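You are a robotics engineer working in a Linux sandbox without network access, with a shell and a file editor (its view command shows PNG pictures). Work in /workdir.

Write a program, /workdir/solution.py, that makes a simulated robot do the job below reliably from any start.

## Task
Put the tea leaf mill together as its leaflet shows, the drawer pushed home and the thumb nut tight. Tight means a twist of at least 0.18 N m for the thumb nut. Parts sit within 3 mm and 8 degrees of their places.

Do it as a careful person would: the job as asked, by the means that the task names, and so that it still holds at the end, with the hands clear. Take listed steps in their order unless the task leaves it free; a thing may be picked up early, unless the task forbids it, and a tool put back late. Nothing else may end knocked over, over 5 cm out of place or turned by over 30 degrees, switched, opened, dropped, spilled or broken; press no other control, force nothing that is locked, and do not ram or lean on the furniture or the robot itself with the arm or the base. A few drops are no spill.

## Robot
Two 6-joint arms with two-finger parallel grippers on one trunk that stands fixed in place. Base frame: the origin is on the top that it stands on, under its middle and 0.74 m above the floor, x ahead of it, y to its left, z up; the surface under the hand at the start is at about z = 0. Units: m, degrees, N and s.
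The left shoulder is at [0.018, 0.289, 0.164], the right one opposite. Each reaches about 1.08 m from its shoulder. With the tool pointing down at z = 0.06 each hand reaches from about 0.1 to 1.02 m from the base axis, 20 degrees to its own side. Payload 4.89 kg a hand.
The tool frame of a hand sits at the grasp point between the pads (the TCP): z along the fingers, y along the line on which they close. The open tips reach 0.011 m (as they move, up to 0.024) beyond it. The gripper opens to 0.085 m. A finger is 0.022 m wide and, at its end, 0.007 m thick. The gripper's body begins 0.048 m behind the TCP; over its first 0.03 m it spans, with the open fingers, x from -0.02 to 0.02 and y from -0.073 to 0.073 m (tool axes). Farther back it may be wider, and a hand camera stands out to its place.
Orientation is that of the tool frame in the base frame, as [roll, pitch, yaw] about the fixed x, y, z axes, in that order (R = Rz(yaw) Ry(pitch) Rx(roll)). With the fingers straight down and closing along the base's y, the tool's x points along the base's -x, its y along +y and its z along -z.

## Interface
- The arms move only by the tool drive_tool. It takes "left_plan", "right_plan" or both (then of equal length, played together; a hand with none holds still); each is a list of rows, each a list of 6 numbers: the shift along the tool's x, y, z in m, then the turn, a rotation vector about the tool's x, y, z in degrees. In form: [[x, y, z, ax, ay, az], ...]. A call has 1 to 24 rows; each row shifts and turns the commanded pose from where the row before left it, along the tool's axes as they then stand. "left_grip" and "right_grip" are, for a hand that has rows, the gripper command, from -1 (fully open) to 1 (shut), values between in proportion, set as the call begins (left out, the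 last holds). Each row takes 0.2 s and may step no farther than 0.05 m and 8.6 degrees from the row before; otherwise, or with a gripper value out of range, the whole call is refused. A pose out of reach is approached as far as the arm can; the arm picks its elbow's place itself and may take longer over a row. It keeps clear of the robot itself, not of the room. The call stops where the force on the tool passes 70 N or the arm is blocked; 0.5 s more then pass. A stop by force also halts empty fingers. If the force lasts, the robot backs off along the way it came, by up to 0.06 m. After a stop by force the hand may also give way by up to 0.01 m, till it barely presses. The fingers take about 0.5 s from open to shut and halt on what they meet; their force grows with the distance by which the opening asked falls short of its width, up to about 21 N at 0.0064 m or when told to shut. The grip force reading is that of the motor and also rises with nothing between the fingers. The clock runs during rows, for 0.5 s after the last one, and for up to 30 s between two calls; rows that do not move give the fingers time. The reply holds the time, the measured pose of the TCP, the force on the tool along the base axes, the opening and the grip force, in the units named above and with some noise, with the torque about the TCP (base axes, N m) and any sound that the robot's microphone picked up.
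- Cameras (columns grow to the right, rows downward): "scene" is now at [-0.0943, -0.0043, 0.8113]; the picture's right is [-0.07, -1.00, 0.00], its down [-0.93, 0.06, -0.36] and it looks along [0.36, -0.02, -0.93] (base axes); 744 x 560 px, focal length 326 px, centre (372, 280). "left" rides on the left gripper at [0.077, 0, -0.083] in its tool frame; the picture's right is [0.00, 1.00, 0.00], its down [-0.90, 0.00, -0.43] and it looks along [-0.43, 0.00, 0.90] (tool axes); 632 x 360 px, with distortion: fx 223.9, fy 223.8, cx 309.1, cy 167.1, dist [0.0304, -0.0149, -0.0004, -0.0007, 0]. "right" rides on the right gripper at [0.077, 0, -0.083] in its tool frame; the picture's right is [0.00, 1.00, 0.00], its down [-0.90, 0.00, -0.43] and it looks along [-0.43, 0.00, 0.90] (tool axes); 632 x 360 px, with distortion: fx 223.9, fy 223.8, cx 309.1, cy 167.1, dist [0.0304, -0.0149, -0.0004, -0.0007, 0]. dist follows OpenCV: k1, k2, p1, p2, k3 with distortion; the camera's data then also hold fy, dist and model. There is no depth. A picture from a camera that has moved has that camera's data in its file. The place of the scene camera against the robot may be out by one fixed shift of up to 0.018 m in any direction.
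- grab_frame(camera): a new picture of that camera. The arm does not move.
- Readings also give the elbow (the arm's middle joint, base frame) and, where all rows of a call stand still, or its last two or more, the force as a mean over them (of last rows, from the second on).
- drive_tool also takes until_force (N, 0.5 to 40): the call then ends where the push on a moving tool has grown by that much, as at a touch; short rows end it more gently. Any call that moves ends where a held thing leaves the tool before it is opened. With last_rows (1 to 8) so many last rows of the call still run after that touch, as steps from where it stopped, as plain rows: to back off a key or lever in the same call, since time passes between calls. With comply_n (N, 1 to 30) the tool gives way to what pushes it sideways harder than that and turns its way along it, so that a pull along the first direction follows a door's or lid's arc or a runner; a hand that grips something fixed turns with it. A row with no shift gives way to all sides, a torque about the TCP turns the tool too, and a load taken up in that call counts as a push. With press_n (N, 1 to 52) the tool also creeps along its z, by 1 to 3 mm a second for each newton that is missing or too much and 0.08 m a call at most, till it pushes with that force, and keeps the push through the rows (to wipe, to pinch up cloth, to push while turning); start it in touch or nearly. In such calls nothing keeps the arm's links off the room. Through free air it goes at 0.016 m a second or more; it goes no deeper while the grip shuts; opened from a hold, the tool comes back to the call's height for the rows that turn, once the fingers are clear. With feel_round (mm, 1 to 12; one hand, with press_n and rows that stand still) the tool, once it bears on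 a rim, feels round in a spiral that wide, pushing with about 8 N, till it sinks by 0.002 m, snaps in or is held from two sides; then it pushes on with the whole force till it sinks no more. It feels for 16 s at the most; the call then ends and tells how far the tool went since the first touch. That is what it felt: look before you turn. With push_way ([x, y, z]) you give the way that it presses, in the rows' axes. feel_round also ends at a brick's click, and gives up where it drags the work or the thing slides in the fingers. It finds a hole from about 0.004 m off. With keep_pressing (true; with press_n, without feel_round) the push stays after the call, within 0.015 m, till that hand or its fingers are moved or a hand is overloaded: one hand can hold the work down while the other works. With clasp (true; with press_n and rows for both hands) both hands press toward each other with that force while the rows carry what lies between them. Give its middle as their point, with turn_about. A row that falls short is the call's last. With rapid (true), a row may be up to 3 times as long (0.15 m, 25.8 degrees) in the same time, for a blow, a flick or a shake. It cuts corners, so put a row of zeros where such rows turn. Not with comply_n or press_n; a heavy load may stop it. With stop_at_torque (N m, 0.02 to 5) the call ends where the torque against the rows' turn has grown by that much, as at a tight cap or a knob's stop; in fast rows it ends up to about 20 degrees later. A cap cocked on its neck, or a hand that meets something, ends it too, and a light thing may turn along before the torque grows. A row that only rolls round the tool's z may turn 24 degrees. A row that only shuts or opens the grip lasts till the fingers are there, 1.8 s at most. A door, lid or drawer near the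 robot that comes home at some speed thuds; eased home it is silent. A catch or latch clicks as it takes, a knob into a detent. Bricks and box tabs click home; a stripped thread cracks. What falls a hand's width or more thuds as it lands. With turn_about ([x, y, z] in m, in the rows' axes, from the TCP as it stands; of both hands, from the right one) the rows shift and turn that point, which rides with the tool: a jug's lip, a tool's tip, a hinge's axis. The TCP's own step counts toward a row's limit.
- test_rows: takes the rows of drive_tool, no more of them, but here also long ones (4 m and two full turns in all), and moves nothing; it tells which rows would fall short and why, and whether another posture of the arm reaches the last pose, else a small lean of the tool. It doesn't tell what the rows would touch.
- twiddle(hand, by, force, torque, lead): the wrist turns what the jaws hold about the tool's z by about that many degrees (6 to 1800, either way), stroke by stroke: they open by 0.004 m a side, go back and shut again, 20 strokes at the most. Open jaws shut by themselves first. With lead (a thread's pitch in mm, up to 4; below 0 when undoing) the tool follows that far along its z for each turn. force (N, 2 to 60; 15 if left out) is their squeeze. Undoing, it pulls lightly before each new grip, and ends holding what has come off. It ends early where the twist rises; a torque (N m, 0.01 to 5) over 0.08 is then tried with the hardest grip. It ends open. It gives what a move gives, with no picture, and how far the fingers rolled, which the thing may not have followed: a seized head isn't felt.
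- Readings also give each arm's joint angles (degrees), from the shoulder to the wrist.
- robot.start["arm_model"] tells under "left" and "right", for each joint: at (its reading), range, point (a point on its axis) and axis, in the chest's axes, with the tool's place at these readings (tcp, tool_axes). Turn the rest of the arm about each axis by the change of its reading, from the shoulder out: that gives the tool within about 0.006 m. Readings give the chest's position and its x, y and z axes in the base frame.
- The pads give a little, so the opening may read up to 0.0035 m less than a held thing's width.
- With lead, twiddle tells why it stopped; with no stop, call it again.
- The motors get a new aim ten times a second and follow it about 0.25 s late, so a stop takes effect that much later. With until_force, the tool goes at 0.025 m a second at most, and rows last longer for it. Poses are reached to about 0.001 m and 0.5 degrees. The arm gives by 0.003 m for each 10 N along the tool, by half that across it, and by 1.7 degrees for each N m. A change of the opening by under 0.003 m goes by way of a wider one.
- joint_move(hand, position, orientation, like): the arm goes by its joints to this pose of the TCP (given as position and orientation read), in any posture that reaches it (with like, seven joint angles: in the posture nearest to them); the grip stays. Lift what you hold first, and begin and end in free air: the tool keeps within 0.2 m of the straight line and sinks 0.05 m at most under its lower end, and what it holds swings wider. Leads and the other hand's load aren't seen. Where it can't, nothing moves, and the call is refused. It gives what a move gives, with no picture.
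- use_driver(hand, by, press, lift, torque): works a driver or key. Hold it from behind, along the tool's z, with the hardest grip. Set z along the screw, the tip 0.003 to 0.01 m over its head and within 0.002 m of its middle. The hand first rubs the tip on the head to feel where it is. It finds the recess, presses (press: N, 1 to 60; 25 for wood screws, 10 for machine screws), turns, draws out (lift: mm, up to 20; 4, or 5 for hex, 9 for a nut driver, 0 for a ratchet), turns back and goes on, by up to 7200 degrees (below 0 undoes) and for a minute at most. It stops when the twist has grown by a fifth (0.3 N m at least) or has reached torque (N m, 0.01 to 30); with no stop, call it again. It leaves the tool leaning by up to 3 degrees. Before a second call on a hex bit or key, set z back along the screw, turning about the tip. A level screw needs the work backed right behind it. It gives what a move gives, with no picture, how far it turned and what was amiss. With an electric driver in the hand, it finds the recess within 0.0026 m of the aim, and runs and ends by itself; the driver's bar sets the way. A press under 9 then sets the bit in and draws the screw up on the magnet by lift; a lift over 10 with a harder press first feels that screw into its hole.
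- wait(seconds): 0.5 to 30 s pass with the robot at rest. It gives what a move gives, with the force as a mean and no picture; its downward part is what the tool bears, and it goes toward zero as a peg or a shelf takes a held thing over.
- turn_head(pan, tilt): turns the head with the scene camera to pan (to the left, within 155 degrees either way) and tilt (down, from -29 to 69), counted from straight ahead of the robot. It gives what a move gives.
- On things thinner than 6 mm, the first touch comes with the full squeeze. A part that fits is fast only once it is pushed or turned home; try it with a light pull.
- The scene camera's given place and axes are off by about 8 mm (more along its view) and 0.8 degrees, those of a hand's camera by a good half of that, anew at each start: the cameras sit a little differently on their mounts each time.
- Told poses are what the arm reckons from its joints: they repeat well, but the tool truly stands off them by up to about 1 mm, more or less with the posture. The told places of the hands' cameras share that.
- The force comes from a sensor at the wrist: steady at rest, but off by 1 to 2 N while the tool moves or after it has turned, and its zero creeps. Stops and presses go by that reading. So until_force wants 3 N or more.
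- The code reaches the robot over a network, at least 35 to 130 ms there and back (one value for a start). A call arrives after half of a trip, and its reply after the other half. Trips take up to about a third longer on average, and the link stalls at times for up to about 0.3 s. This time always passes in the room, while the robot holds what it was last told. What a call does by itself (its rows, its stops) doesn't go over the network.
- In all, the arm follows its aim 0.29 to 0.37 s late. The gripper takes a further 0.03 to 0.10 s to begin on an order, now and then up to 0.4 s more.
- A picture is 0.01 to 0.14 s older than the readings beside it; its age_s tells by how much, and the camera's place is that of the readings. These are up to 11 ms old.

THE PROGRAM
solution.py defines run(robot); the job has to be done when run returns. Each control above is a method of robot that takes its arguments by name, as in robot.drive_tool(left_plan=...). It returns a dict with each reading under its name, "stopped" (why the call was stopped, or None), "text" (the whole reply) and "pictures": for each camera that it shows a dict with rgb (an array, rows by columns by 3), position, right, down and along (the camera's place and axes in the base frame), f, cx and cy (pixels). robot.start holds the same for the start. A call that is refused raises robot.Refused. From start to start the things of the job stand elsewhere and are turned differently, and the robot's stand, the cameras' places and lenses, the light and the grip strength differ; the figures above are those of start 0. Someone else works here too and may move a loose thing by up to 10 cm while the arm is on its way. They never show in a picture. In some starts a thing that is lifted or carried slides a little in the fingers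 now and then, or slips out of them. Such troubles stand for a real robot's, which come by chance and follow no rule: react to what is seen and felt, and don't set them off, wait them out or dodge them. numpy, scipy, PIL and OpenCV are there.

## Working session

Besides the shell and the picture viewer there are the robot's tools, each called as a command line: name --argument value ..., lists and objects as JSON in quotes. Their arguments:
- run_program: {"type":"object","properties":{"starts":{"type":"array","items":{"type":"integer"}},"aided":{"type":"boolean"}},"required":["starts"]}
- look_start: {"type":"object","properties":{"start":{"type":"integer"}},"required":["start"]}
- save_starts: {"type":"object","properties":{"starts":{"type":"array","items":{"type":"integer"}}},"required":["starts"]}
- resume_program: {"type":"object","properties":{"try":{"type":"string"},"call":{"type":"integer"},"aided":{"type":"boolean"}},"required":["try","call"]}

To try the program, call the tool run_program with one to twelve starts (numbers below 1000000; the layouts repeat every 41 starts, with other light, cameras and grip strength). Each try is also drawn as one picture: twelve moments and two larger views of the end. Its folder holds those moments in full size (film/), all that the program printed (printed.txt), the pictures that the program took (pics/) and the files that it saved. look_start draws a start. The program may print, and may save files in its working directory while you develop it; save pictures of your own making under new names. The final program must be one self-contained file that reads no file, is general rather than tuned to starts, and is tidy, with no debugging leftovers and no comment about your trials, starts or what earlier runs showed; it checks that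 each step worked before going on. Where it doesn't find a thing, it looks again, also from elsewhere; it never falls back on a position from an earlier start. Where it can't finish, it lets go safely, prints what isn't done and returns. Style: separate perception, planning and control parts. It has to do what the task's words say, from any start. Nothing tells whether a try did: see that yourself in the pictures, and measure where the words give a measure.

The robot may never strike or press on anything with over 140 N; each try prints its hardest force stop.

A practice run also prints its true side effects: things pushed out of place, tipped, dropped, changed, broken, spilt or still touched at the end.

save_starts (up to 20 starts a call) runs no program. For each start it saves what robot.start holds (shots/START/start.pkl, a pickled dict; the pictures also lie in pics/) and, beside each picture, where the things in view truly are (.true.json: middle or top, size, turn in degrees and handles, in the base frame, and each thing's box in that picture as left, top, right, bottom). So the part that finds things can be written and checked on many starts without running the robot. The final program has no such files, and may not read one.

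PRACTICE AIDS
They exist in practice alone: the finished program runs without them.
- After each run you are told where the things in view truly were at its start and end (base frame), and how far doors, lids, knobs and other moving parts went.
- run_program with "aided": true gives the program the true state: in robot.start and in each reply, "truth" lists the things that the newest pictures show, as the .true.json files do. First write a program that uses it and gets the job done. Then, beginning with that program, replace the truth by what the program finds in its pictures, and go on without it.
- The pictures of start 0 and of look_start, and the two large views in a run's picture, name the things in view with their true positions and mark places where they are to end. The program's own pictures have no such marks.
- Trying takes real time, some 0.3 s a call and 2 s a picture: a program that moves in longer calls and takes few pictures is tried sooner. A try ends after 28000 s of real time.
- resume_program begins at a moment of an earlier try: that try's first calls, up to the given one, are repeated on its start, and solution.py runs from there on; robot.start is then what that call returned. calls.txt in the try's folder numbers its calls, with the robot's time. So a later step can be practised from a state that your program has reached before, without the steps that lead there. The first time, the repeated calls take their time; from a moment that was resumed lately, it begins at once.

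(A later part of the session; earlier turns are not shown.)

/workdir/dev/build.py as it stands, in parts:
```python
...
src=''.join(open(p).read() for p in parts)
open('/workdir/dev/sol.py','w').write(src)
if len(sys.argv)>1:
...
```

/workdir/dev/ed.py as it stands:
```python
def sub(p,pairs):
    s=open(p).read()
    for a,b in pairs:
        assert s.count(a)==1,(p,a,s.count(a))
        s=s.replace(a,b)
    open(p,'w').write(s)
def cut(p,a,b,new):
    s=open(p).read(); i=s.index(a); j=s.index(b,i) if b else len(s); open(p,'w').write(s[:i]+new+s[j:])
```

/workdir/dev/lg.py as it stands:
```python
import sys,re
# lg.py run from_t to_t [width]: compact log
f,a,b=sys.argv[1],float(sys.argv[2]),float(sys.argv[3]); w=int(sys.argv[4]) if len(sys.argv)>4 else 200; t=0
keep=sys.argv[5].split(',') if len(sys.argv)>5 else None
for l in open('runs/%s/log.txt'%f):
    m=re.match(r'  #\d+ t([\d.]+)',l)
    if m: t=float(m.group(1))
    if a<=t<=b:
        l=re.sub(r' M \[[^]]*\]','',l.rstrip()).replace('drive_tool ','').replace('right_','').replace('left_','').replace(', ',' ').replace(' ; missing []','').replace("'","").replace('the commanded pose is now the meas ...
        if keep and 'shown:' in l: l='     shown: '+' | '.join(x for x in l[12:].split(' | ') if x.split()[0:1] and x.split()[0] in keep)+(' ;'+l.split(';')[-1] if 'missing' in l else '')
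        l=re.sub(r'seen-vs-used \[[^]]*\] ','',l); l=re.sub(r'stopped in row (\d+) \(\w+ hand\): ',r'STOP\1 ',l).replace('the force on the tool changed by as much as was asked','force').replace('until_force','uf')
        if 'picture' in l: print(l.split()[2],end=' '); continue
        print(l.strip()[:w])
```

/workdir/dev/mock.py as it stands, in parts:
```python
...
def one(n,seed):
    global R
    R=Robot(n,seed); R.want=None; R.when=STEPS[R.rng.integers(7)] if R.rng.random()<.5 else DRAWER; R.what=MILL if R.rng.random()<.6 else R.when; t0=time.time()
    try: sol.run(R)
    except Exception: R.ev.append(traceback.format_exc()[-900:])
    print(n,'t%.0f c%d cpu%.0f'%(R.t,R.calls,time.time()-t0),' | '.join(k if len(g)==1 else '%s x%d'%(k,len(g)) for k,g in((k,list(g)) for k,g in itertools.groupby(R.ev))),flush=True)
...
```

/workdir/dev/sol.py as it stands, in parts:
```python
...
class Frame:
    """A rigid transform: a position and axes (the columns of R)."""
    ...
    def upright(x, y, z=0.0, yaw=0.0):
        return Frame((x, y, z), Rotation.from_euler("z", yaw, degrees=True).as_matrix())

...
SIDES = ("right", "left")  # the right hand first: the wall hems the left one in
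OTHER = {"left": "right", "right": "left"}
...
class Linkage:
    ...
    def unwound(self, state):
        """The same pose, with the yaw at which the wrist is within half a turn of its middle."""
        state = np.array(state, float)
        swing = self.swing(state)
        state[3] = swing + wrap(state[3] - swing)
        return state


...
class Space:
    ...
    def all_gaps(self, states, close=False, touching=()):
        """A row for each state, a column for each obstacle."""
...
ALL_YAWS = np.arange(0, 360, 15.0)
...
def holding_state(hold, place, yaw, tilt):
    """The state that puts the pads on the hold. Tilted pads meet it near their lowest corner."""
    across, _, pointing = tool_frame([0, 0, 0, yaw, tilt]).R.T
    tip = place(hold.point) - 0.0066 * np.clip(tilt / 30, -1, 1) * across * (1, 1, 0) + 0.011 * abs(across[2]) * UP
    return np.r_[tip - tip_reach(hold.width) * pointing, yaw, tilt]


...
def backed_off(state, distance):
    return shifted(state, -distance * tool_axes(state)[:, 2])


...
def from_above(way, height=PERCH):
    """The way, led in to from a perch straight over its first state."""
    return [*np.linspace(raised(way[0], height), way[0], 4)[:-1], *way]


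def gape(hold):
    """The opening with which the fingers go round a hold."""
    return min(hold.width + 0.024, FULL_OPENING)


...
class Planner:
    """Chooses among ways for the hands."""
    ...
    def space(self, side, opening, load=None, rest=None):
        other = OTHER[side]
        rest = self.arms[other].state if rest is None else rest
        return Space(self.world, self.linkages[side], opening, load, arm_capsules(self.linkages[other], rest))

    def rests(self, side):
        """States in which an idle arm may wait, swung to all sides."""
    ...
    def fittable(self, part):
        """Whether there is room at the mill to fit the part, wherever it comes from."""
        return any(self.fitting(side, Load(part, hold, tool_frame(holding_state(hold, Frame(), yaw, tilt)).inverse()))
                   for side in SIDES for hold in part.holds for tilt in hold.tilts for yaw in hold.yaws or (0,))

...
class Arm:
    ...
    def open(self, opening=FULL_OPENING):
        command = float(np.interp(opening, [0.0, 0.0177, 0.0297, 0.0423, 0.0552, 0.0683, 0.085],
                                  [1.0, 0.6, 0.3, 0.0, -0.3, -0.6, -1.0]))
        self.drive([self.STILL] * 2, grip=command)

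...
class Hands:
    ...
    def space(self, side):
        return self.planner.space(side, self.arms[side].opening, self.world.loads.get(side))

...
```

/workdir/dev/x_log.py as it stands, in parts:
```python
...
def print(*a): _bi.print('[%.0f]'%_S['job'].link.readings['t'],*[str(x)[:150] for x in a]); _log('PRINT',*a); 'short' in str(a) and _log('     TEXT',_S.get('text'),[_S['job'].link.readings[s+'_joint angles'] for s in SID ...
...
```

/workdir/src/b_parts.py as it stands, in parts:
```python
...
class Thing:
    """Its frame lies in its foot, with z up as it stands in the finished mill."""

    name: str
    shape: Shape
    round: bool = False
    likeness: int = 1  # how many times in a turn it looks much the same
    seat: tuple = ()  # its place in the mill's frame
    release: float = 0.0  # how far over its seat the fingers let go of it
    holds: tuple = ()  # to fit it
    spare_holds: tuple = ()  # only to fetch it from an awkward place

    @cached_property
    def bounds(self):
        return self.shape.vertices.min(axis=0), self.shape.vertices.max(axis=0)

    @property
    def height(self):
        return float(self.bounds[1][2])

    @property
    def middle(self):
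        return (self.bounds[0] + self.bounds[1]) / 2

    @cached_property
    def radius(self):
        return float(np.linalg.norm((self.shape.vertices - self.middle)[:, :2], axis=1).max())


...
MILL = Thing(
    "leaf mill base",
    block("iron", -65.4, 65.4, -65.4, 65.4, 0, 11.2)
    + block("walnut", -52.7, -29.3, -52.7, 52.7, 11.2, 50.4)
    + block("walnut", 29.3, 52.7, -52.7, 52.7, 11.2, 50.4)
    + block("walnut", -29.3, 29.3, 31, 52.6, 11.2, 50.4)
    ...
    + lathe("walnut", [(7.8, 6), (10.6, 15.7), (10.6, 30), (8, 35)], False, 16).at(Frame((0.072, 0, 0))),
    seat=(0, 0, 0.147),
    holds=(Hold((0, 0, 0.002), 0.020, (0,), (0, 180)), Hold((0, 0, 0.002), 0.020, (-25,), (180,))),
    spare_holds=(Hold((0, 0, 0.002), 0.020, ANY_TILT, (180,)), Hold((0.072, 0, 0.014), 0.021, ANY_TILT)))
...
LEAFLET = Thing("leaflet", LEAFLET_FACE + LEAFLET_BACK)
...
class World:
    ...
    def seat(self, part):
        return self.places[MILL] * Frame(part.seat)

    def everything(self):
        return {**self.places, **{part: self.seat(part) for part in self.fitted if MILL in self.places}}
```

```bash
cd /workdir && python3 - <<'E'
import sys; sys.path.insert(0,'/workdir/dev')
from ed import *
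sub('/workdir/src/b_parts.py',[
("""    release: float = 0.0  #""","""    preset: float = 0.0  # how far round it is put on, for the nut to drag it back
    release: float = 0.0  #"""),
("""    seat=(0, 0, 0.147),
""","""    seat=(0, 0, 0.147), preset=2.5,
"""),
("        return self.places[MILL] * Frame(part.seat)","        return self.places[MILL] * Frame.upright(*part.seat, part.preset)"),
])
open('/workdir/dev/x_log.py','a').write('Job.SETBACKS=8\n')
E
python3 dev/build.py dev/x_log.py; (OMP_NUM_THREADS=1 python3 dev/mock.py 1 even > o0.txt 2>&1 & OMP_NUM_THREADS=1 python3 dev/mock.py 1 odd > o1.txt 2>&1; wait); cat o0.txt o1.txt | cut -c1-220
```

```text
0 t378 c146 cpu23 shove base | drawer:r low rest-30 | turn r 25
2 t329 c131 cpu5 turn r 0 | drawer:r low rest-30 | shove hopper | !the copper hopper has moved
4 t347 c139 cpu7 shove drawer | !the powder drawer has moved | cone:r low rest-30 | crank:r relay
6 t441 c168 cpu12 turn r 50 | shove base | drawer:r low rest-30 | !the leaf mill base has moved | turn r -25 | nut:r relay
8 t300 c117 cpu3 shove drawer | !the powder drawer has moved
10 t419 c155 cpu7 turn r 25 | shove base | drawer:r relay | lid:r relay | crank:l
12 t354 c138 cpu5 turn r 25 | shove crank | !the mill crank has moved | nut:r relay
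14 t409 c152 cpu6 made-up copper hopper | turn r -25 | shove base | drawer:r relay | nut:r relay
16 t408 c154 cpu6 turn r 80 | drawer:r relay | shove hopper | !the copper hopper has moved | nut:r relay
18 t412 c153 cpu10 made-up copper hopper | turn r 25 | shove drawer | drawer:r relay low | !the powder drawer has moved | drawer:r relay low | drawer:l
20 t388 c145 cpu18 shove base | drawer:l | turn r 50
22 t348 c136 cpu4 turn r -50 | shove base | drawer:l low
24 t392 c153 cpu7 turn r -50 | shove drawer | drawer:r relay | !the powder drawer has moved | drawer:r relay | ring:r rest-30
26 t395 c140 cpu5 shove base | drawer:r relay | drawer:l
28 t407 c156 cpu38 turn r -50 | shove base | turn r 25 | nut:l low rest30
30 t322 c122 cpu4 crank:l
32 t370 c142 cpu14 turn r -25 | drawer:l | shove cone | cone:r rest-30 | !the burr cone has moved
34 t463 c173 cpu51 turn r 0 | shove base | drawer:r low | !the leaf mill base has moved | turn r -80 | drawer:r low | crank:l low rest30 | nut:r relay
36 t365 c140 cpu7 cone:r low rest-30 | crank:r relay rest-29 | nut:r relay rest-29
38 t332 c129 cpu4 turn r 80 | shove drawer | !the powder drawer has moved
1 t388 c144 cpu8 shove base | drawer:l | seek base | crank:r relay | nut:l low rest30
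3 t424 c158 cpu9 turn r 25 | shove base | drawer:r relay low | !the mill has moved | turn r 25 | drawer:l
5 t350 c132 cpu4 shove drawer | drawer:r low | !the powder drawer has moved | drawer:r low rest-30
7 t398 c152 cpu43 made-up hopper lid | made-up thumb nut | turn r -50 | shove base | turn r -25 | ring:r rest-30
9 t417 c156 cpu16 turn r -25 | shove drawer | drawer:l relay | !the powder drawer has moved | drawer:r low | nut:r relay
11 t296 c108 cpu11 shove base | crank:l low | !the thumb nut cannot be reached x20 | !Not done: thumb nut
13 t355 c131 cpu5 turn r -50 | drawer:l | shove base
15 t418 c155 cpu39 turn r -25 | shove drawer | drawer:r relay | !the powder drawer has moved | drawer:r relay | drawer:l | cone:r rest-30
17 t342 c132 cpu4 shove base | !something is in the way | drawer:r relay
19 t374 c148 cpu6 turn r 50 | shove drawer | drawer:r relay | !the powder drawer has moved | turn r 49 | lid:r relay
21 t502 c183 cpu31 made-up thumb nut | turn r -25 | shove base | drawer:r relay | drawer:r low | !the leaf mill base has moved | turn r -50 | drawer:r relay | drawer:l
23 t408 c154 cpu6 shove base | drawer:l | !something is in the way | drawer:r relay | drawer:l | cone:r low | crank:r relay
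25 t317 c121 cpu11 turn r 25 | shove base | drawer:r relay | !the thumb nut cannot be reached x20 | !Not done: thumb nut
27 t380 c141 cpu5 drawer:r relay | nut:r relay
29 t389 c144 cpu5 made-up hopper lid | turn r 80 | shove cone | !the burr cone has moved | nut:l
31 t384 c143 cpu6 turn r -25 | shove drawer | !the powder drawer has moved | drawer:r low rest-30 | ring:l | nut:l
33 t348 c134 cpu6 turn r -25 | shove base | nut:l low rest30
35 t397 c145 cpu7 turn r 25 | shove base | crank:l low
37 t423 c159 cpu21 turn r 25 | shove base | drawer:l relay | turn r -25 | drawer:r low rest-30 | ring:l
39 t370 c142 cpu5 turn r 25 | drawer:l | nut:r relay
```

```bash
cd /workdir && cat > dev/m_dbg.py <<'E'
import mock,sol,sys
from mock import *
def why(self,part):
    W=self.world; print(part.name,'at',W.places[part].p,'mill',W.places[MILL].p,W.places[MILL].yaw,'wall',W.wall,'leaflet',W.places[LEAFLET].p)
    names=['slack','wall','mast','other','base','shoulder','upper','bulge','fore','table']+[t.name for t in W.everything() if t is not part]
    for side in SIDES:
        best=[]
        for hold in part.spare_holds:
          for tilt in hold.tilts:
            for yaw in ALL_YAWS:
                g=self.linkages[side].unwound(holding_state(hold,W.places[part],yaw,tilt)); way=np.array(from_above([backed_off(g,b) for b in(.07,.045,.02,0)],.14))
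                for rest in self.rests(OTHER[side]):
                    G=self.space(side,gape(hold),None,rest).all_gaps(way,True,(part,)).min(0); best.append((G.min(),names[G.argmin()],tilt,yaw,rest[3]))
        print(side,[(round(b[0]*1000,1),*b[1:]) for b in sorted(best)[::-1][:6]])
    print('fittable',self.fittable(part)); raise SystemExit
_r=Planner.relay
def relay(self,part): return _r(self,part) or why(self,part)
Planner.relay=relay
try: one(int(sys.argv[2]),int(sys.argv[1]))
except SystemExit: pass
E
python3 dev/m_dbg.py 1 11 | sed 's/np.float64//g'; python3 dev/m_dbg.py 1 25| sed 's/np.float64//g'
```

```text
thumb nut at [ 0.23  -0.063  0.   ] mill [ 0.298 -0.104  0.   ] 139.5535591877669 wall 0.605 leaflet [ 0.501 -0.026  0.   ]
right [((-8.0), 'mill crank', -50, (105.0), (-30.0)), ((-8.2), 'other', -50, (105.0), (45.0)), ((-10.9), 'leaf mill base', -50, (195.0), (45.0)), ((-10.9), 'leaf mill base', -50, (195.0), (30.0)), ((-10.9), 'leaf mill base', -50, (195.0), (15.0)), ((-10.9), 'leaf mill base', -50, (195.0), (0.0))]
left [((-1.3), 'mill crank', -50, (135.0), (30.0)), ((-1.3), 'mill crank', -50, (135.0), (-0.0)), ((-1.3), 'mill crank', -50, (135.0), (-15.0)), ((-1.3), 'mill crank', -50, (135.0), (-30.0)), ((-1.3), 'mill crank', -50, (135.0), (-45.0)), ((-1.3), 'mill crank', -50, (135.0), (-65.0))]
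fittable True
thumb nut at [ 0.241 -0.24   0.   ] mill [ 0.296 -0.212  0.   ] 39.13283448553241 wall 0.605 leaflet [ 0.47  -0.093  0.   ]
right [((-26.2), 'copper hopper', 0, (45.0), (45.0)), ((-26.2), 'copper hopper', 0, (45.0), (30.0)), ((-26.2), 'copper hopper', 0, (45.0), (15.0)), ((-26.2), 'copper hopper', 0, (45.0), (0.0)), ((-26.2), 'copper hopper', 0, (45.0), (-30.0)), ((-27.7), 'leaf mill base', 0, (240.0), (45.0))]
left [((-14.4), 'leaf mill base', -32, (210.0), (-125.0)), ((-19.9), 'leaf mill base', -32, (240.0), (60.0)), ((-20.8), 'other', -32, (225.0), (-125.0)), ((-20.8), 'other', -32, (225.0), (60.0)), ((-21.2), 'leaf mill base', -32, (195.0), (-90.0)), ((-21.2), 'leaf mill base', -32, (195.0), (-125.0))]
fittable True
```

run_program --starts '[1,2,3,4,5,6,7,9,10,11,12,14]' --aided true

```text
start 1: the program ran to its end; ended at 727 s after 370 calls; force stops 0; side effects: none; picture: runs/030_start1/film.png
truly, at the start (base frame, m): leaf mill base middle [0.21, -0.137, 0.085], turned 157.0 degrees; powder drawer middle [0.294, 0.113, 0.017], turned 0.0 degrees; burr cone middle [0.423, 0.268, 0.013], turned -176.0 degrees; burr ring middle [0.136, 0.129, 0.01], turned -88.0 degrees; copper hopper middle [0.421, 0.04, 0.025], turned 25.0 degrees; hopper lid middle [0.136, 0.041, 0.011], turned 12.0 degrees; mill crank middle [0.341, -0.308, 0.018], turned -9.0 degrees; thumb nut middle [0.26, -0.308, 0.008], turned -76.0 degrees; leaflet middle [0.582, -0.043, 0.133], turned -93.0 degrees
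truly, at the end (base frame, m): leaf mill base middle [0.21, -0.137, 0.085], turned 157.0 degrees; powder drawer middle [0.218, -0.118, 0.031], turned 157.0 degrees; copper hopper middle [0.211, -0.137, 0.106], turned 25.0 degrees; hopper lid middle [0.21, -0.137, 0.136], turned 10.0 degrees; mill crank middle [0.177, -0.122, 0.165], turned 154.0 degrees; thumb nut middle [0.21, -0.137, 0.166], turned -44.0 degrees; leaflet middle [0.582, -0.043, 0.133], turned -93.0 degrees
[48] Setback: something is in the way
[218] Setback: the burr ring has moved
[727] end; calls 370 pictures 61 real 1372 s cpu 71 s

start 2: the program ran to its end; ended at 123 s after 82 calls; force stops 0; side effects: none; picture: runs/030_start2/film.png
truly, at the start (base frame, m): leaf mill base middle [0.326, 0.04, 0.085], turned -108.0 degrees; powder drawer middle [0.156, 0.242, 0.017], turned 135.0 degrees; burr cone middle [0.404, 0.258, 0.013], turned 159.0 degrees; burr ring middle [0.303, 0.32, 0.01], turned 107.0 degrees; copper hopper middle [0.285, -0.162, 0.025], turned 157.0 degrees; hopper lid middle [0.097, -0.266, 0.011], turned -49.0 degrees; mill crank middle [0.167, 0.009, 0.018], turned -88.0 degrees; thumb nut middle [0.384, -0.14, 0.008], turned 111.0 degrees; leaflet middle [0.594, 0.205, 0.133], turned -90.0 degrees
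truly, at the end (base frame, m): leaf mill base middle [0.35, 0.064, 0.085], turned -108.0 degrees; powder drawer middle [0.092, 0.251, 0.017], turned 137.0 degrees; burr cone middle [0.404, 0.258, 0.013], turned 159.0 degrees; burr ring middle [0.303, 0.32, 0.01], turned 107.0 degrees; copper hopper middle [0.285, -0.162, 0.025], turned 157.0 degrees; hopper lid middle [0.097, -0.266, 0.011], turned -49.0 degrees; mill crank middle [0.167, 0.009, 0.018], turned -88.0 degrees; thumb nut middle [0.384, -0.14, 0.008], turned 111.0 degrees; leaflet middle [0.594, 0.205, 0.133], turned -90.0 degrees
[98] Setback: the powder drawer has moved
[105] Setback: the arm would fall short
[108] Setback: the arm would fall short
[110] Setback: the arm would fall short
[113] Setback: the arm would fall short
[115] Setback: the arm would fall short
[118] Setback: the arm would fall short
[120] Setback: the arm would fall short
[123] Not done: powder drawer, burr cone, burr ring, copper hopper, hopper lid, mill crank, thumb nut
[123] end; calls 82 pictures 13 real 230 s cpu 39 s

start 3: the program ran to its end; ended at 726 s after 375 calls; force stops 0; side effects: none; picture: runs/030_start3/film.png
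truly, at the start (base frame, m): leaf mill base middle [0.19, -0.073, 0.085], turned 59.0 degrees; powder drawer middle [0.399, 0.438, 0.017], turned 155.0 degrees; burr cone middle [0.283, 0.251, 0.013], turned -82.0 degrees; burr ring middle [0.226, 0.11, 0.01], turned 146.0 degrees; copper hopper middle [0.193, -0.319, 0.025], turned 121.0 degrees; hopper lid middle [0.369, -0.176, 0.011], turned 146.0 degrees; mill crank middle [0.398, 0.009, 0.018], turned 105.0 degrees; thumb nut middle [0.238, -0.223, 0.008], turned -75.0 degrees; leaflet middle [0.573, 0.085, 0.133], turned -87.0 degrees
truly, at the end (base frame, m): leaf mill base middle [0.189, -0.073, 0.085], turned 82.0 degrees; powder drawer middle [0.209, -0.075, 0.031], turned 82.0 degrees; burr cone middle [0.189, -0.072, 0.088], turned -81.0 degrees; burr ring middle [0.189, -0.072, 0.085], turned 145.0 degrees; copper hopper middle [0.188, -0.073, 0.106], turned 120.0 degrees; hopper lid middle [0.189, -0.073, 0.136], turned 145.0 degrees; mill crank middle [0.195, -0.037, 0.165], turned 80.0 degrees; thumb nut middle [0.189, -0.073, 0.166], turned -149.0 degrees; leaflet middle [0.573, 0.085, 0.133], turned -87.0 degrees
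[82] Setback: the powder drawer has moved
[169] Setback: the part met something on its way to the mill
[186] Setback: the part met something on its way to the mill
[726] end; calls 375 pictures 68 real 1301 s cpu 75 s

start 4: the program ran to its end; ended at 710 s after 371 calls; force stops 0; side effects: none; picture: runs/030_start4/film.png
truly, at the start (base frame, m): leaf mill base middle [0.391, 0.026, 0.085], turned -10.0 degrees; powder drawer middle [0.194, 0.134, 0.017], turned 95.0 degrees; burr cone middle [0.17, 0.343, 0.013], turned -9.0 degrees; burr ring middle [0.386, 0.159, 0.01], turned 65.0 degrees; copper hopper middle [0.284, -0.227, 0.025], turned -60.0 degrees; hopper lid middle [0.096, -0.139, 0.011], turned -23.0 degrees; mill crank middle [0.093, -0.291, 0.018], turned 42.0 degrees; thumb nut middle [0.445, -0.196, 0.008], turned 8.0 degrees; leaflet middle [0.622, -0.069, 0.133], turned -89.0 degrees
truly, at the end (base frame, m): leaf mill base middle [0.337, -0.008, 0.085], turned 16.0 degrees; powder drawer middle [0.344, -0.027, 0.031], turned 16.0 degrees; burr cone middle [0.338, -0.008, 0.088], turned -15.0 degrees; burr ring middle [0.337, -0.008, 0.085], turned 113.0 degrees; copper hopper middle [0.337, -0.008, 0.106], turned -62.0 degrees; hopper lid middle [0.337, -0.008, 0.136], turned -27.0 degrees; mill crank middle [0.373, 0.001, 0.165], turned 13.0 degrees; thumb nut middle [0.337, -0.008, 0.166], turned 137.0 degrees; leaflet middle [0.622, -0.069, 0.133], turned -89.0 degrees
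[37] Setback: the mill has moved
[284] Setback: the copper hopper is not where it was
[474] Setback: the thumb nut is not where it was
[710] end; calls 371 pictures 74 real 1290 s cpu 80 s

start 5: the program ran to its end; ended at 504 s after 264 calls; force stops 0; side effects: none; picture: runs/030_start5/film.png
truly, at the start (base frame, m): leaf mill base middle [0.196, -0.114, 0.085], turned 175.0 degrees; powder drawer middle [0.177, 0.114, 0.017], turned 158.0 degrees; burr cone middle [0.406, 0.049, 0.013], turned 16.0 degrees; burr ring middle [0.275, 0.161, 0.01], turned -137.0 degrees; copper hopper middle [0.365, -0.109, 0.025], turned -82.0 degrees; hopper lid middle [0.224, -0.278, 0.011], turned 127.0 degrees; mill crank middle [0.326, 0.035, 0.018], turned 90.0 degrees; thumb nut middle [0.345, -0.307, 0.008], turned 119.0 degrees; leaflet middle [0.559, -0.001, 0.133], turned -92.0 degrees
truly, at the end (base frame, m): leaf mill base middle [0.196, -0.113, 0.085], turned 174.0 degrees; powder drawer middle [0.198, -0.093, 0.031], turned 174.0 degrees; burr cone middle [0.195, -0.113, 0.088], turned 29.0 degrees; burr ring middle [0.195, -0.113, 0.085], turned -123.0 degrees; copper hopper middle [0.195, -0.113, 0.106], turned -83.0 degrees; hopper lid middle [0.196, -0.113, 0.136], turned 126.0 degrees; mill crank middle [0.16, -0.108, 0.165], turned 170.0 degrees; thumb nut middle [0.196, -0.113, 0.166], turned -15.0 degrees; leaflet middle [0.559, -0.001, 0.133], turned -92.0 degrees
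[504] end; calls 264 pictures 54 real 940 s cpu 66 s

start 6: the program ran to its end; ended at 448 s after 236 calls; force stops 0; side effects: none; picture: runs/030_start6/film.png
truly, at the start (base frame, m): leaf mill base middle [0.297, 0.054, 0.085], turned 106.0 degrees; powder drawer middle [0.064, 0.196, 0.017], turned 91.0 degrees; burr cone middle [0.279, 0.243, 0.013], turned 56.0 degrees; burr ring middle [0.065, 0.091, 0.01], turned 7.0 degrees; copper hopper middle [0.277, -0.115, 0.025], turned 144.0 degrees; hopper lid middle [0.142, -0.225, 0.011], turned -124.0 degrees; mill crank middle [0.393, -0.256, 0.018], turned 179.0 degrees; thumb nut middle [0.206, -0.344, 0.008], turned -80.0 degrees; leaflet middle [0.565, 0.026, 0.133], turned -81.0 degrees
truly, at the end (base frame, m): leaf mill base middle [0.297, 0.054, 0.085], turned 158.0 degrees; powder drawer middle [0.149, -0.059, 0.017], turned -133.0 degrees; burr cone middle [0.279, 0.243, 0.013], turned 56.0 degrees; burr ring middle [0.065, 0.091, 0.01], turned 7.0 degrees; copper hopper middle [0.277, -0.115, 0.025], turned 144.0 degrees; hopper lid middle [0.142, -0.225, 0.011], turned -124.0 degrees; mill crank middle [0.393, -0.256, 0.018], turned 179.0 degrees; thumb nut middle [0.206, -0.344, 0.008], turned -80.0 degrees; leaflet middle [0.565, 0.026, 0.133], turned -81.0 degrees
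[189] Setback: the part met something on its way to the mill
[205] Setback: the part met something on its way to the mill
[261] Setback: the part met something on its way to the mill
[278] Setback: the part met something on its way to the mill
[335] Setback: the part met something on its way to the mill
[350] Setback: the part met something on its way to the mill
[407] Setback: the part met something on its way to the mill
[423] Setback: the part met something on its way to the mill
[448] Not done: powder drawer, burr cone, burr ring, copper hopper, hopper lid, mill crank, thumb nut
[448] end; calls 236 pictures 48 real 759 s cpu 56 s

start 7: the program ran to its end; ended at 673 s after 357 calls; force stops 0; side effects: none; picture: runs/030_start7/film.png
truly, at the start (base frame, m): leaf mill base middle [0.209, -0.039, 0.085], turned -127.0 degrees; powder drawer middle [0.336, 0.141, 0.017], turned 107.0 degrees; burr cone middle [0.202, 0.172, 0.013], turned 176.0 degrees; burr ring middle [0.222, 0.283, 0.01], turned -52.0 degrees; copper hopper middle [0.077, -0.224, 0.025], turned -71.0 degrees; mill crank middle [0.329, -0.226, 0.018], turned -178.0 degrees; leaflet middle [0.552, -0.085, 0.133], turned -86.0 degrees
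truly, at the end (base frame, m): leaf mill base middle [0.29, 0.01, 0.085], turned -129.0 degrees; powder drawer middle [0.274, 0.023, 0.031], turned -129.0 degrees; burr cone middle [0.29, 0.01, 0.088], turned 173.0 degrees; burr ring middle [0.291, 0.01, 0.085], turned -53.0 degrees; copper hopper middle [0.291, 0.01, 0.106], turned -37.0 degrees; hopper lid middle [0.29, 0.01, 0.136], turned 158.0 degrees; mill crank middle [0.267, -0.018, 0.165], turned -130.0 degrees; thumb nut middle [0.29, 0.01, 0.166], turned 93.0 degrees; leaflet middle [0.552, -0.085, 0.133], turned -86.0 degrees
[466] Setback: the thumb nut is not where it was
[494] Setback: stopped in row 15 (right hand): the held thing left the tool; the commanded pose is now the measured one
[672] end; calls 357 pictures 71 real 1175 s cpu 70 s

start 9: the program ran to its end; ended at 765 s after 391 calls; force stops 0; side effects: none; picture: runs/030_start9/film.png
truly, at the start (base frame, m): leaf mill base middle [0.203, 0.137, 0.085], turned -84.0 degrees; powder drawer middle [0.265, 0.416, 0.017], turned 93.0 degrees; burr cone middle [0.146, 0.249, 0.013], turned -94.0 degrees; burr ring middle [0.363, 0.268, 0.01], turned -114.0 degrees; copper hopper middle [0.211, -0.227, 0.025], turned -93.0 degrees; hopper lid middle [0.374, -0.188, 0.011], turned -37.0 degrees; mill crank middle [0.165, 0.019, 0.018], turned 24.0 degrees; thumb nut middle [0.127, -0.319, 0.008], turned -122.0 degrees; leaflet middle [0.558, 0.225, 0.133], turned -90.0 degrees
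truly, at the end (base frame, m): leaf mill base middle [0.202, 0.138, 0.085], turned -118.0 degrees; powder drawer middle [0.184, 0.147, 0.031], turned -118.0 degrees; burr cone middle [0.202, 0.138, 0.088], turned -52.0 degrees; burr ring middle [0.202, 0.138, 0.085], turned -106.0 degrees; copper hopper middle [0.202, 0.138, 0.106], turned -92.0 degrees; hopper lid middle [0.203, 0.138, 0.136], turned -37.0 degrees; mill crank middle [0.184, 0.107, 0.165], turned -121.0 degrees; thumb nut middle [0.202, 0.138, 0.166], turned -13.0 degrees; leaflet middle [0.558, 0.225, 0.133], turned -90.0 degrees
[585] Setback: stopped in row 1 (right hand): the held thing left the tool; the commanded pose is now the measured one
[765] end; calls 391 pictures 78 real 1314 s cpu 93 s

start 10: the program ran to its end; ended at 688 s after 383 calls; force stops 0; side effects: none; picture: runs/030_start10/film.png
truly, at the start (base frame, m): leaf mill base middle [0.182, -0.042, 0.085], turned 11.0 degrees; powder drawer middle [0.152, -0.219, 0.017], turned -24.0 degrees; burr cone middle [0.333, 0.057, 0.013], turned -30.0 degrees; burr ring middle [0.244, 0.169, 0.01], turned 135.0 degrees; copper hopper middle [0.298, -0.363, 0.025], turned -132.0 degrees; hopper lid middle [0.162, -0.361, 0.011], turned 1.0 degrees; mill crank middle [0.024, -0.282, 0.018], turned -13.0 degrees; thumb nut middle [0.359, -0.105, 0.008], turned -96.0 degrees; leaflet middle [0.574, 0.016, 0.133], turned -81.0 degrees
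truly, at the end (base frame, m): leaf mill base middle [0.183, -0.043, 0.085], turned 43.0 degrees; powder drawer middle [0.197, -0.057, 0.031], turned 43.0 degrees; copper hopper middle [0.183, -0.043, 0.106], turned -132.0 degrees; hopper lid middle [0.182, -0.043, 0.136], turned 2.0 degrees; mill crank middle [0.21, -0.019, 0.165], turned 40.0 degrees; thumb nut middle [0.183, -0.043, 0.166], turned 96.0 degrees; leaflet middle [0.574, 0.016, 0.133], turned -81.0 degrees
[91] Setback: the powder drawer has moved
[688] end; calls 383 pictures 77 real 1141 s cpu 81 s

start 11: the program ran to its end; ended at 558 s after 294 calls; force stops 0; side effects: none; picture: runs/030_start11/film.png
truly, at the start (base frame, m): leaf mill base middle [0.364, -0.031, 0.085], turned 152.0 degrees; powder drawer middle [0.245, 0.135, 0.017], turned 104.0 degrees; burr cone middle [0.104, 0.151, 0.013], turned 87.0 degrees; burr ring middle [0.309, 0.376, 0.01], turned -168.0 degrees; copper hopper middle [0.12, -0.005, 0.025], turned -174.0 degrees; hopper lid middle [0.262, -0.189, 0.011], turned -74.0 degrees; mill crank middle [0.256, -0.27, 0.018], turned 5.0 degrees; thumb nut middle [0.23, -0.063, 0.008], turned 81.0 degrees; leaflet middle [0.597, -0.028, 0.133], turned -91.0 degrees
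truly, at the end (base frame, m): leaf mill base middle [0.364, -0.031, 0.085], turned 147.0 degrees; powder drawer middle [0.375, -0.014, 0.031], turned 147.0 degrees; copper hopper middle [0.365, -0.03, 0.106], turned -175.0 degrees; hopper lid middle [0.364, -0.03, 0.136], turned -75.0 degrees; mill crank middle [0.335, -0.01, 0.165], turned 144.0 degrees; thumb nut middle [0.364, -0.031, 0.166], turned -127.0 degrees; leaflet middle [0.597, -0.028, 0.133], turned -91.0 degrees
[558] end; calls 294 pictures 59 real 1108 s cpu 67 s

start 12: the program ran to its end; ended at 308 s after 184 calls; force stops 0; side effects: none; picture: runs/030_start12/film.png
truly, at the start (base frame, m): leaf mill base middle [0.335, 0.004, 0.085], turned -130.0 degrees; powder drawer middle [0.2, 0.163, 0.017], turned 96.0 degrees; burr cone middle [0.352, 0.292, 0.013], turned 129.0 degrees; burr ring middle [0.334, 0.362, 0.01], turned 17.0 degrees; copper hopper middle [0.27, -0.388, 0.025], turned -72.0 degrees; hopper lid middle [0.295, -0.172, 0.011], turned 70.0 degrees; mill crank middle [0.4, -0.18, 0.018], turned 69.0 degrees; thumb nut middle [0.107, -0.299, 0.008], turned 123.0 degrees; leaflet middle [0.584, -0.093, 0.133], turned -82.0 degrees
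truly, at the end (base frame, m): leaf mill base middle [0.335, 0.1, 0.085], turned -74.0 degrees; powder drawer middle [0.315, 0.094, 0.031], turned -74.0 degrees; burr cone middle [0.352, 0.292, 0.013], turned 129.0 degrees; burr ring middle [0.334, 0.362, 0.01], turned 17.0 degrees; copper hopper middle [0.27, -0.388, 0.025], turned -72.0 degrees; hopper lid middle [0.295, -0.172, 0.011], turned 70.0 degrees; mill crank middle [0.4, -0.18, 0.018], turned 69.0 degrees; thumb nut middle [0.107, -0.299, 0.008], turned 123.0 degrees; leaflet middle [0.584, -0.093, 0.133], turned -82.0 degrees
[56] Setback: the leaf mill base has moved
[153] Setback: the powder drawer did not get to the table
[181] Setback: the powder drawer has moved
[300] Setback: the mill is not where it was
[302] Setback: the mill is not where it was
[304] Setback: the mill is not where it was
[306] Setback: the mill is not where it was
[308] Setback: the mill is not where it was
[308] Not done: powder drawer, burr cone, burr ring, copper hopper, hopper lid, mill crank, thumb nut
[308] end; calls 184 pictures 37 real 484 s cpu 47 s

start 14: the program ran to its end; ended at 698 s after 374 calls; force stops 0; side effects: none; picture: runs/030_start14/film.png
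truly, at the start (base frame, m): leaf mill base middle [0.268, -0.038, 0.085], turned 64.0 degrees; powder drawer middle [0.158, 0.16, 0.017], turned -100.0 degrees; burr cone middle [0.18, 0.237, 0.013], turned -137.0 degrees; burr ring middle [0.285, 0.292, 0.01], turned 145.0 degrees; hopper lid middle [0.389, -0.27, 0.011], turned 90.0 degrees; mill crank middle [0.186, -0.241, 0.018], turned 179.0 degrees; thumb nut middle [0.055, -0.191, 0.008], turned -97.0 degrees; leaflet middle [0.491, 0.079, 0.133], turned -84.0 degrees
truly, at the end (base frame, m): leaf mill base middle [0.268, -0.037, 0.085], turned 47.0 degrees; powder drawer middle [0.284, -0.051, 0.031], turned 47.0 degrees; copper hopper middle [0.268, -0.037, 0.106], turned 75.0 degrees; hopper lid middle [0.268, -0.038, 0.136], turned 90.0 degrees; mill crank middle [0.294, -0.012, 0.165], turned 44.0 degrees; thumb nut middle [0.268, -0.037, 0.166], turned -14.0 degrees; leaflet middle [0.491, 0.079, 0.133], turned -84.0 degrees
[697] end; calls 374 pictures 65 real 1222 s cpu 68 s
```

```bash
cd /workdir && python3 dev/lg.py 030_start2 90 109 330 base,drawer; echo; python3 dev/lg.py 030_start6 165 210 260 base,drawer
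```

```text
#62 t91.0 r 2 rows {grip: -0.88} [195.0 281.9 139.2 45.9 -32.0] F [0.9 3.2 3.1] o 0.0802
v012 shown: base c0.60 s0.75 v0.7 e[1.7 0.9] y0.1 | drawer c0.87 s0.83 v1.0 e[0.8 0.4] y0.6
#64 t95.2 r 15 rows {uf: 5.0} [188.4 275.4 73.4 45.9 -32.0] F [0.1 -0.3 0.1] o 0.0802
v013 shown: drawer c0.91 s0.92 v1.0 e[0.4 0.7] y-0.4
#66 t97.6 r 3 rows {uf: 12} [190.9 277.7 79.1 45.9 -32.0] F [-0.5 -0.4 -0.6] o 0.0809
PRINT Setback: the powder drawer has moved
#67 t103.1 r 24 rows {uf: 12} [190.7 277.9 195.1 45.9 -32.0] F [0.0 0.4 0.3] o 0.0809
#68 t104.8 r 7 rows {uf: 12} [190.7 277.2 214.3 45.9 -32.0] F [-0.4 -0.7 0.1] o 0.0809
>> take right [59.0 216.0 38.0 -43.0 0.0] score 0.007 powder drawer
PRINT Setback: the arm would fall short
TEXT right hand would fall short: row 1 2 3 (row 1: the arm would meet the other arm; short by 0.037 m and 6.0 degrees; another posture of the arm reaches the last pose) [[65.0 51.5 0.0 32.3 53.3 80.0 16.4] [30.1 20.9 0.0 49.7 70.4 90.4 0.5]]
#70 t107.7 r 4 rows {uf: 12} [190.7 277.2 214.3 45.9 -32.0] F [0.0 0.1 -0.1] o 0.0809
>> take right [72.0 229.0 28.0 47.0 0.0] score 0.007 powder drawer
PRINT Setback: the arm would fall short
TEXT right hand would fall short: row 1 2 3 (row 1: the arm would meet the other arm; short by 0.037 m and 6.0 degrees; another posture of the arm reaches the last pose) [[65.0 51.5 0.0 32.3 53.2 80.0 16.4] [30.1 20.9 0.0 49.7 70.4 90.4 0.5]]

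#99 t165.6 r 24 rows {uf: 5.0} [199.2 -108.8 109.9 -43.4 -32.0] F [-0.4 0.7 -0.5] o 0.0804
#100 t168.1 r 9 rows {uf: 5.0} [191.3 -101.9 72.8 -43.2 -32.0] F [-0.4 0.3 0.5] o 0.0804
v022 shown: base c0.79 s0.68 v0.7 e[-0.3 0.3] y0.1 | drawer c0.84 s0.78 v1.0 e[-3.9 3.3] y-179.3
#102 t171.8 r 11 rows {uf: 5.0} [172.3 -84.2 29.9 -43.3 -32.0] F [1.1 -0.3 -0.3] o 0.0804
#103 t173.2 r 3 rows {grip: 1.0} [172.3 -83.9 30.4 -43.3 -32.1] F [0.3 -0.3 -1.0] o 0.0564
v023 load: FIRST s0.75 slip [0.0 0.0 0.0] true-used [-11.8 11.2 0.0] tilt 0/0
shown: base c0.82 s0.81 v0.4 e[0.4 0.9] y-0.1
#106 t177.1 r 12 rows  [200.5 -109.2 224.8 -43.2 -32.1] F [0.3 -0.6 -1.3] o 0.0564
>> slide_in right [331.0 140.0 44.0 68.0 -32.0] score 0.014 powder drawer
#108 t180.9 r 15 rows  [348.2 178.6 224.8 67.9 -32.1] F [-3.3 -2.6 2.1] o 0.0564
v024 load:  s0.72 slip [-0.0 -1.9 -3.3] true-used [-5.8 -14.4 -0.7] tilt 4/3
shown: base c0.50 s0.86 v0.4 e[0.4 0.5] y-0.3
#110 t187.3 r 24 rows {uf: 5.0} [350.0 181.8 111.0 67.8 -35.2] F [-0.2 0.2 -1.1] o 0.0564
#111 t188.8 r 14 rows {uf: 5.0} [349.0 179.5 97.9 67.8 -35.2] F [0.2 0.0 -0.6] o 0.0564 STOP5 force; the commanded pose now lies on the rows line as far along as the tool got {STOP5 "force; the commanded pose now lies on the rows line as far along as the tool 
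PRINT Setback: the part met something on its way to the mill
#112 t194.3 r 24 rows {uf: 12} [349.8 180.3 215.8 67.8 -35.4] F [-0.5 0.3 0.2] o 0.0564
#113 t195.6 r 3 rows {uf: 12} [349.0 179.3 224.5 67.8 -35.4] F [0.3 0.0 -1.0] o 0.0564
>> slide_in right [333.0 141.0 42.0 68.0 -35.0] score 0.015 powder drawer
#115 t196.6 r 1 rows  [348.6 179.8 225.3 67.4 -34.9] F [1.0 -0.6 -1.0] o 0.0564
v025 load:  s0.74 slip [-0.2 -1.2 -2.5] true-used [-5.7 -14.8 -0.1] tilt 0/0
shown: base c0.61 s0.84 v0.3 e[0.1 0.4] y-0.3
#117 t203.0 r 24 rows {uf: 5.0} [349.2 180.9 112.5 67.9 -34.5] F [-0.7 0.8 0.5] o 0.0564
#118 t204.6 r 14 rows {uf: 5.0} [349.3 179.6 97.8 67.5 -34.2] F [1.3 -0.4 -0.4] o 0.0564 STOP5 force; the commanded pose now lies on the rows line as far along as the tool got {STOP5 "force; the commanded pose now lies on the rows line as far along as the tool
PRINT Setback: the part met something on its way to the mill
```

```bash
cd /workdir && python3 dev/lg.py 030_start12 125 185 230 base,drawer; echo ....; python3 dev/lg.py 030_start12 262 304 230 base,drawer
```

```text
#83 t125.8 r 17 rows  [348.9 -56.0 302.0 61.3 0.0] F [-0.6 -0.8 -1.4] o 0.0563
#85 t127.8 r 6 rows  [413.0 -132.8 309.0 40.1 0.3] F [-0.3 -1.6 -0.9] o 0.0563
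#87 t131.6 r 15 rows  [680.7 -286.3 448.5 -0.0 -0.1] F [-0.4 -2.2 -1.1] o 0.0563
#89 t135.8 l 17 rows  [339.9 510.7 696.9 44.7 -0.4] F [-0.3 -0.9 -0.4] o 0.0851
#91 t141.4 r 24 rows  [229.8 54.9 264.6 -32.7 -0.3] F [0.2 -3.1 -0.8] o 0.0563
#93 t143.4 r 6 rows  [136.7 124.0 225.0 -39.4 0.3] F [0.3 -3.1 -1.2] o 0.0563
v017 load:  s0.61 slip [-0.0 -6.0 -1.0] true-used [-14.6 11.7 -4.5] tilt 10/1
shown:
#95 t149.8 r 24 rows {uf: 4} [136.6 124.3 107.3 -39.4 -0.3] F [0.2 -0.2 0.2] o 0.0563
#96 t153.3 r 16 rows {uf: 4} [136.4 124.9 46.4 -39.4 -1.1] F [-0.7 0.8 -1.0] o 0.0563 STOP14 force; the commanded pose now lies on the rows line as far along as the tool got {STOP14 "force; the commanded pose now lies on the rows 
PRINT Setback: the powder drawer did not get to the table
#97 t158.9 r 24 rows {uf: 12} [136.3 124.8 167.0 -39.4 -0.8] F [0.7 -0.5 -1.5] o 0.0563
#98 t162.2 r 13 rows {uf: 12} [136.1 124.7 224.9 -39.4 -1.5] F [-0.2 0.2 -0.2] o 0.0563
>> park right powder drawer
#100 t163.4 r 1 rows  [137.2 124.6 225.9 -39.4 -0.9] F [-0.8 -0.8 0.0] o 0.0563
v018 load:  s0.59 slip [-0.0 -6.0 -1.0] true-used [-14.8 11.8 -3.8] tilt 10/0
shown:
#102 t169.7 r 24 rows {uf: 4} [137.2 124.2 107.8 -38.9 -1.1] F [0.6 0.1 0.1] o 0.0563
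#103 t173.2 r 16 rows {uf: 4} [137.5 124.6 45.8 -39.4 -0.9] F [-1.0 -0.5 -1.2] o 0.0563 STOP15 force; the commanded pose now lies on the rows line as far along as the tool got {STOP15 "force; the commanded pose now lies on the row
#104 t174.5 r 2 rows {grip: -0.69} [137.5 124.3 45.8 -39.4 -0.9] F [-0.7 -0.2 -0.1] o 0.072
#106 t177.1 r 9 rows  [134.7 123.9 224.8 -39.4 -0.7] F [0.0 -0.4 -0.6] o 0.072
v019 shown: base c0.60 s0.95 v0.5 e[0.4 -0.7] y0.1 | drawer c0.52 s0.73 v1.0 e[-1.7 1.8] y179.5
>> take right [176.0 93.0 31.0 -40.0 -32.0] score 0.014 powder drawer
#109 t179.7 r 5 rows  [204.8 69.0 225.2 -40.6 -32.1] F [-0.4 0.5 0.1] o 0.072
#110 t181.0 r 2 rows {grip: -0.88} [204.7 69.0 225.1 -40.6 -32.1] F [-0.8 0.4 0.0] o 0.08
v020 shown: base c0.59 s0.84 v0.2 e[-0.3 -0.6] y0.1 | drawer c0.94 s0.83 v1.0 e[-0.4 0.0] y-0.3
PRINT Setback: the powder drawer has moved
>> take right [139.0 123.0 28.0 140.0 0.0] score 0.013 powder drawer
....
#152 t265.9 r 24 rows {uf: 5.0} [204.1 61.5 111.4 196.2 -35.6] F [0.2 0.1 0.4] o 0.0563
#153 t269.4 r 14 rows {uf: 5.0} [204.2 60.8 46.7 196.8 -36.0] F [0.4 -0.1 -1.0] o 0.0563
v030 load:  s0.86 slip [-0.7 -1.3 -3.7] true-used [1.6 0.1 -0.1] tilt 0/0
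shown: base c0.45 s0.77 v0.5 e[-0.4 -0.6] y0.1
#155 t272.5 r 7 rows {uf: 10 comply_n: 1.5} [226.7 68.4 47.0 195.8 -35.4] F [-0.4 -0.1 -0.6] o 0.0563
v031 load:  s0.89 slip [-0.8 -2.7 -2.1] true-used [1.0 -0.1 0.8] tilt 1/1
shown: base c0.44 s0.78 v0.5 e[-0.7 -0.5] y0.0
#157 t276.2 r 8 rows {uf: 10 comply_n: 1.5} [257.8 77.4 46.7 195.8 -35.5] F [-0.5 0.6 0.4] o 0.0563
v032 load:  s0.84 slip [-0.8 -2.7 -2.1] true-used [1.9 -0.1 1.1] tilt 1/1
shown: base c0.39 s0.78 v0.5 e[-0.8 -0.6] y-0.1
#159 t278.4 r 2 rows {grip: -0.69} [257.9 77.4 46.7 195.8 -35.6] F [-0.7 -0.2 0.3] o 0.0723
>> push_home
#160 t282.1 r 15 rows {uf: 5.0} [194.5 58.9 43.0 196.1 -32.3] F [0.4 0.2 0.0] o 0.0723
#161 t284.0 r 3 rows {grip: 1.0} [194.4 58.4 43.0 196.0 -32.0] F [0.9 0.2 0.1] o 0.0
#162 t287.5 r 13 rows {uf: 3} [245.3 75.1 43.7 196.0 -32.0] F [-1.2 -0.4 0.5] o 0.0 STOP13 force; the commanded pose now lies on the rows line as far along as the tool got {STOP13 "force; the commanded pose now lies on the rows li
#164 t288.9 r 3 rows  [230.8 70.6 43.6 196.0 -32.0] F [-0.3 -0.2 0.3] o 0.0
#166 t291.5 r 9 rows  [230.9 69.8 225.1 196.0 -32.0] F [-0.1 -0.5 -0.2] o 0.0
#167 t293.2 r 2 rows {grip: -1.0} [230.9 69.8 224.9 196.0 -32.0] F [-0.1 -0.4 -0.1] o 0.0851
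>> check powder drawer
#169 t299.0 r 24 rows  [243.2 73.7 218.2 16.5 16.0] F [0.7 -2.0 0.0] o 0.0851
#171 t300.0 r 1 rows  [242.2 73.1 218.0 16.1 15.8] F [0.2 -1.5 -0.3] o 0.0851
v033 shown:
PRINT Setback: the mill is not where it was
>> check powder drawer
#174 t302.2 r 1 rows  [242.1 73.1 217.9 16.1 15.8] F [0.2 -1.2 -0.2] o 0.0851
v034 shown:
PRINT Setback: the mill is not where it was
>> check powder drawer
```

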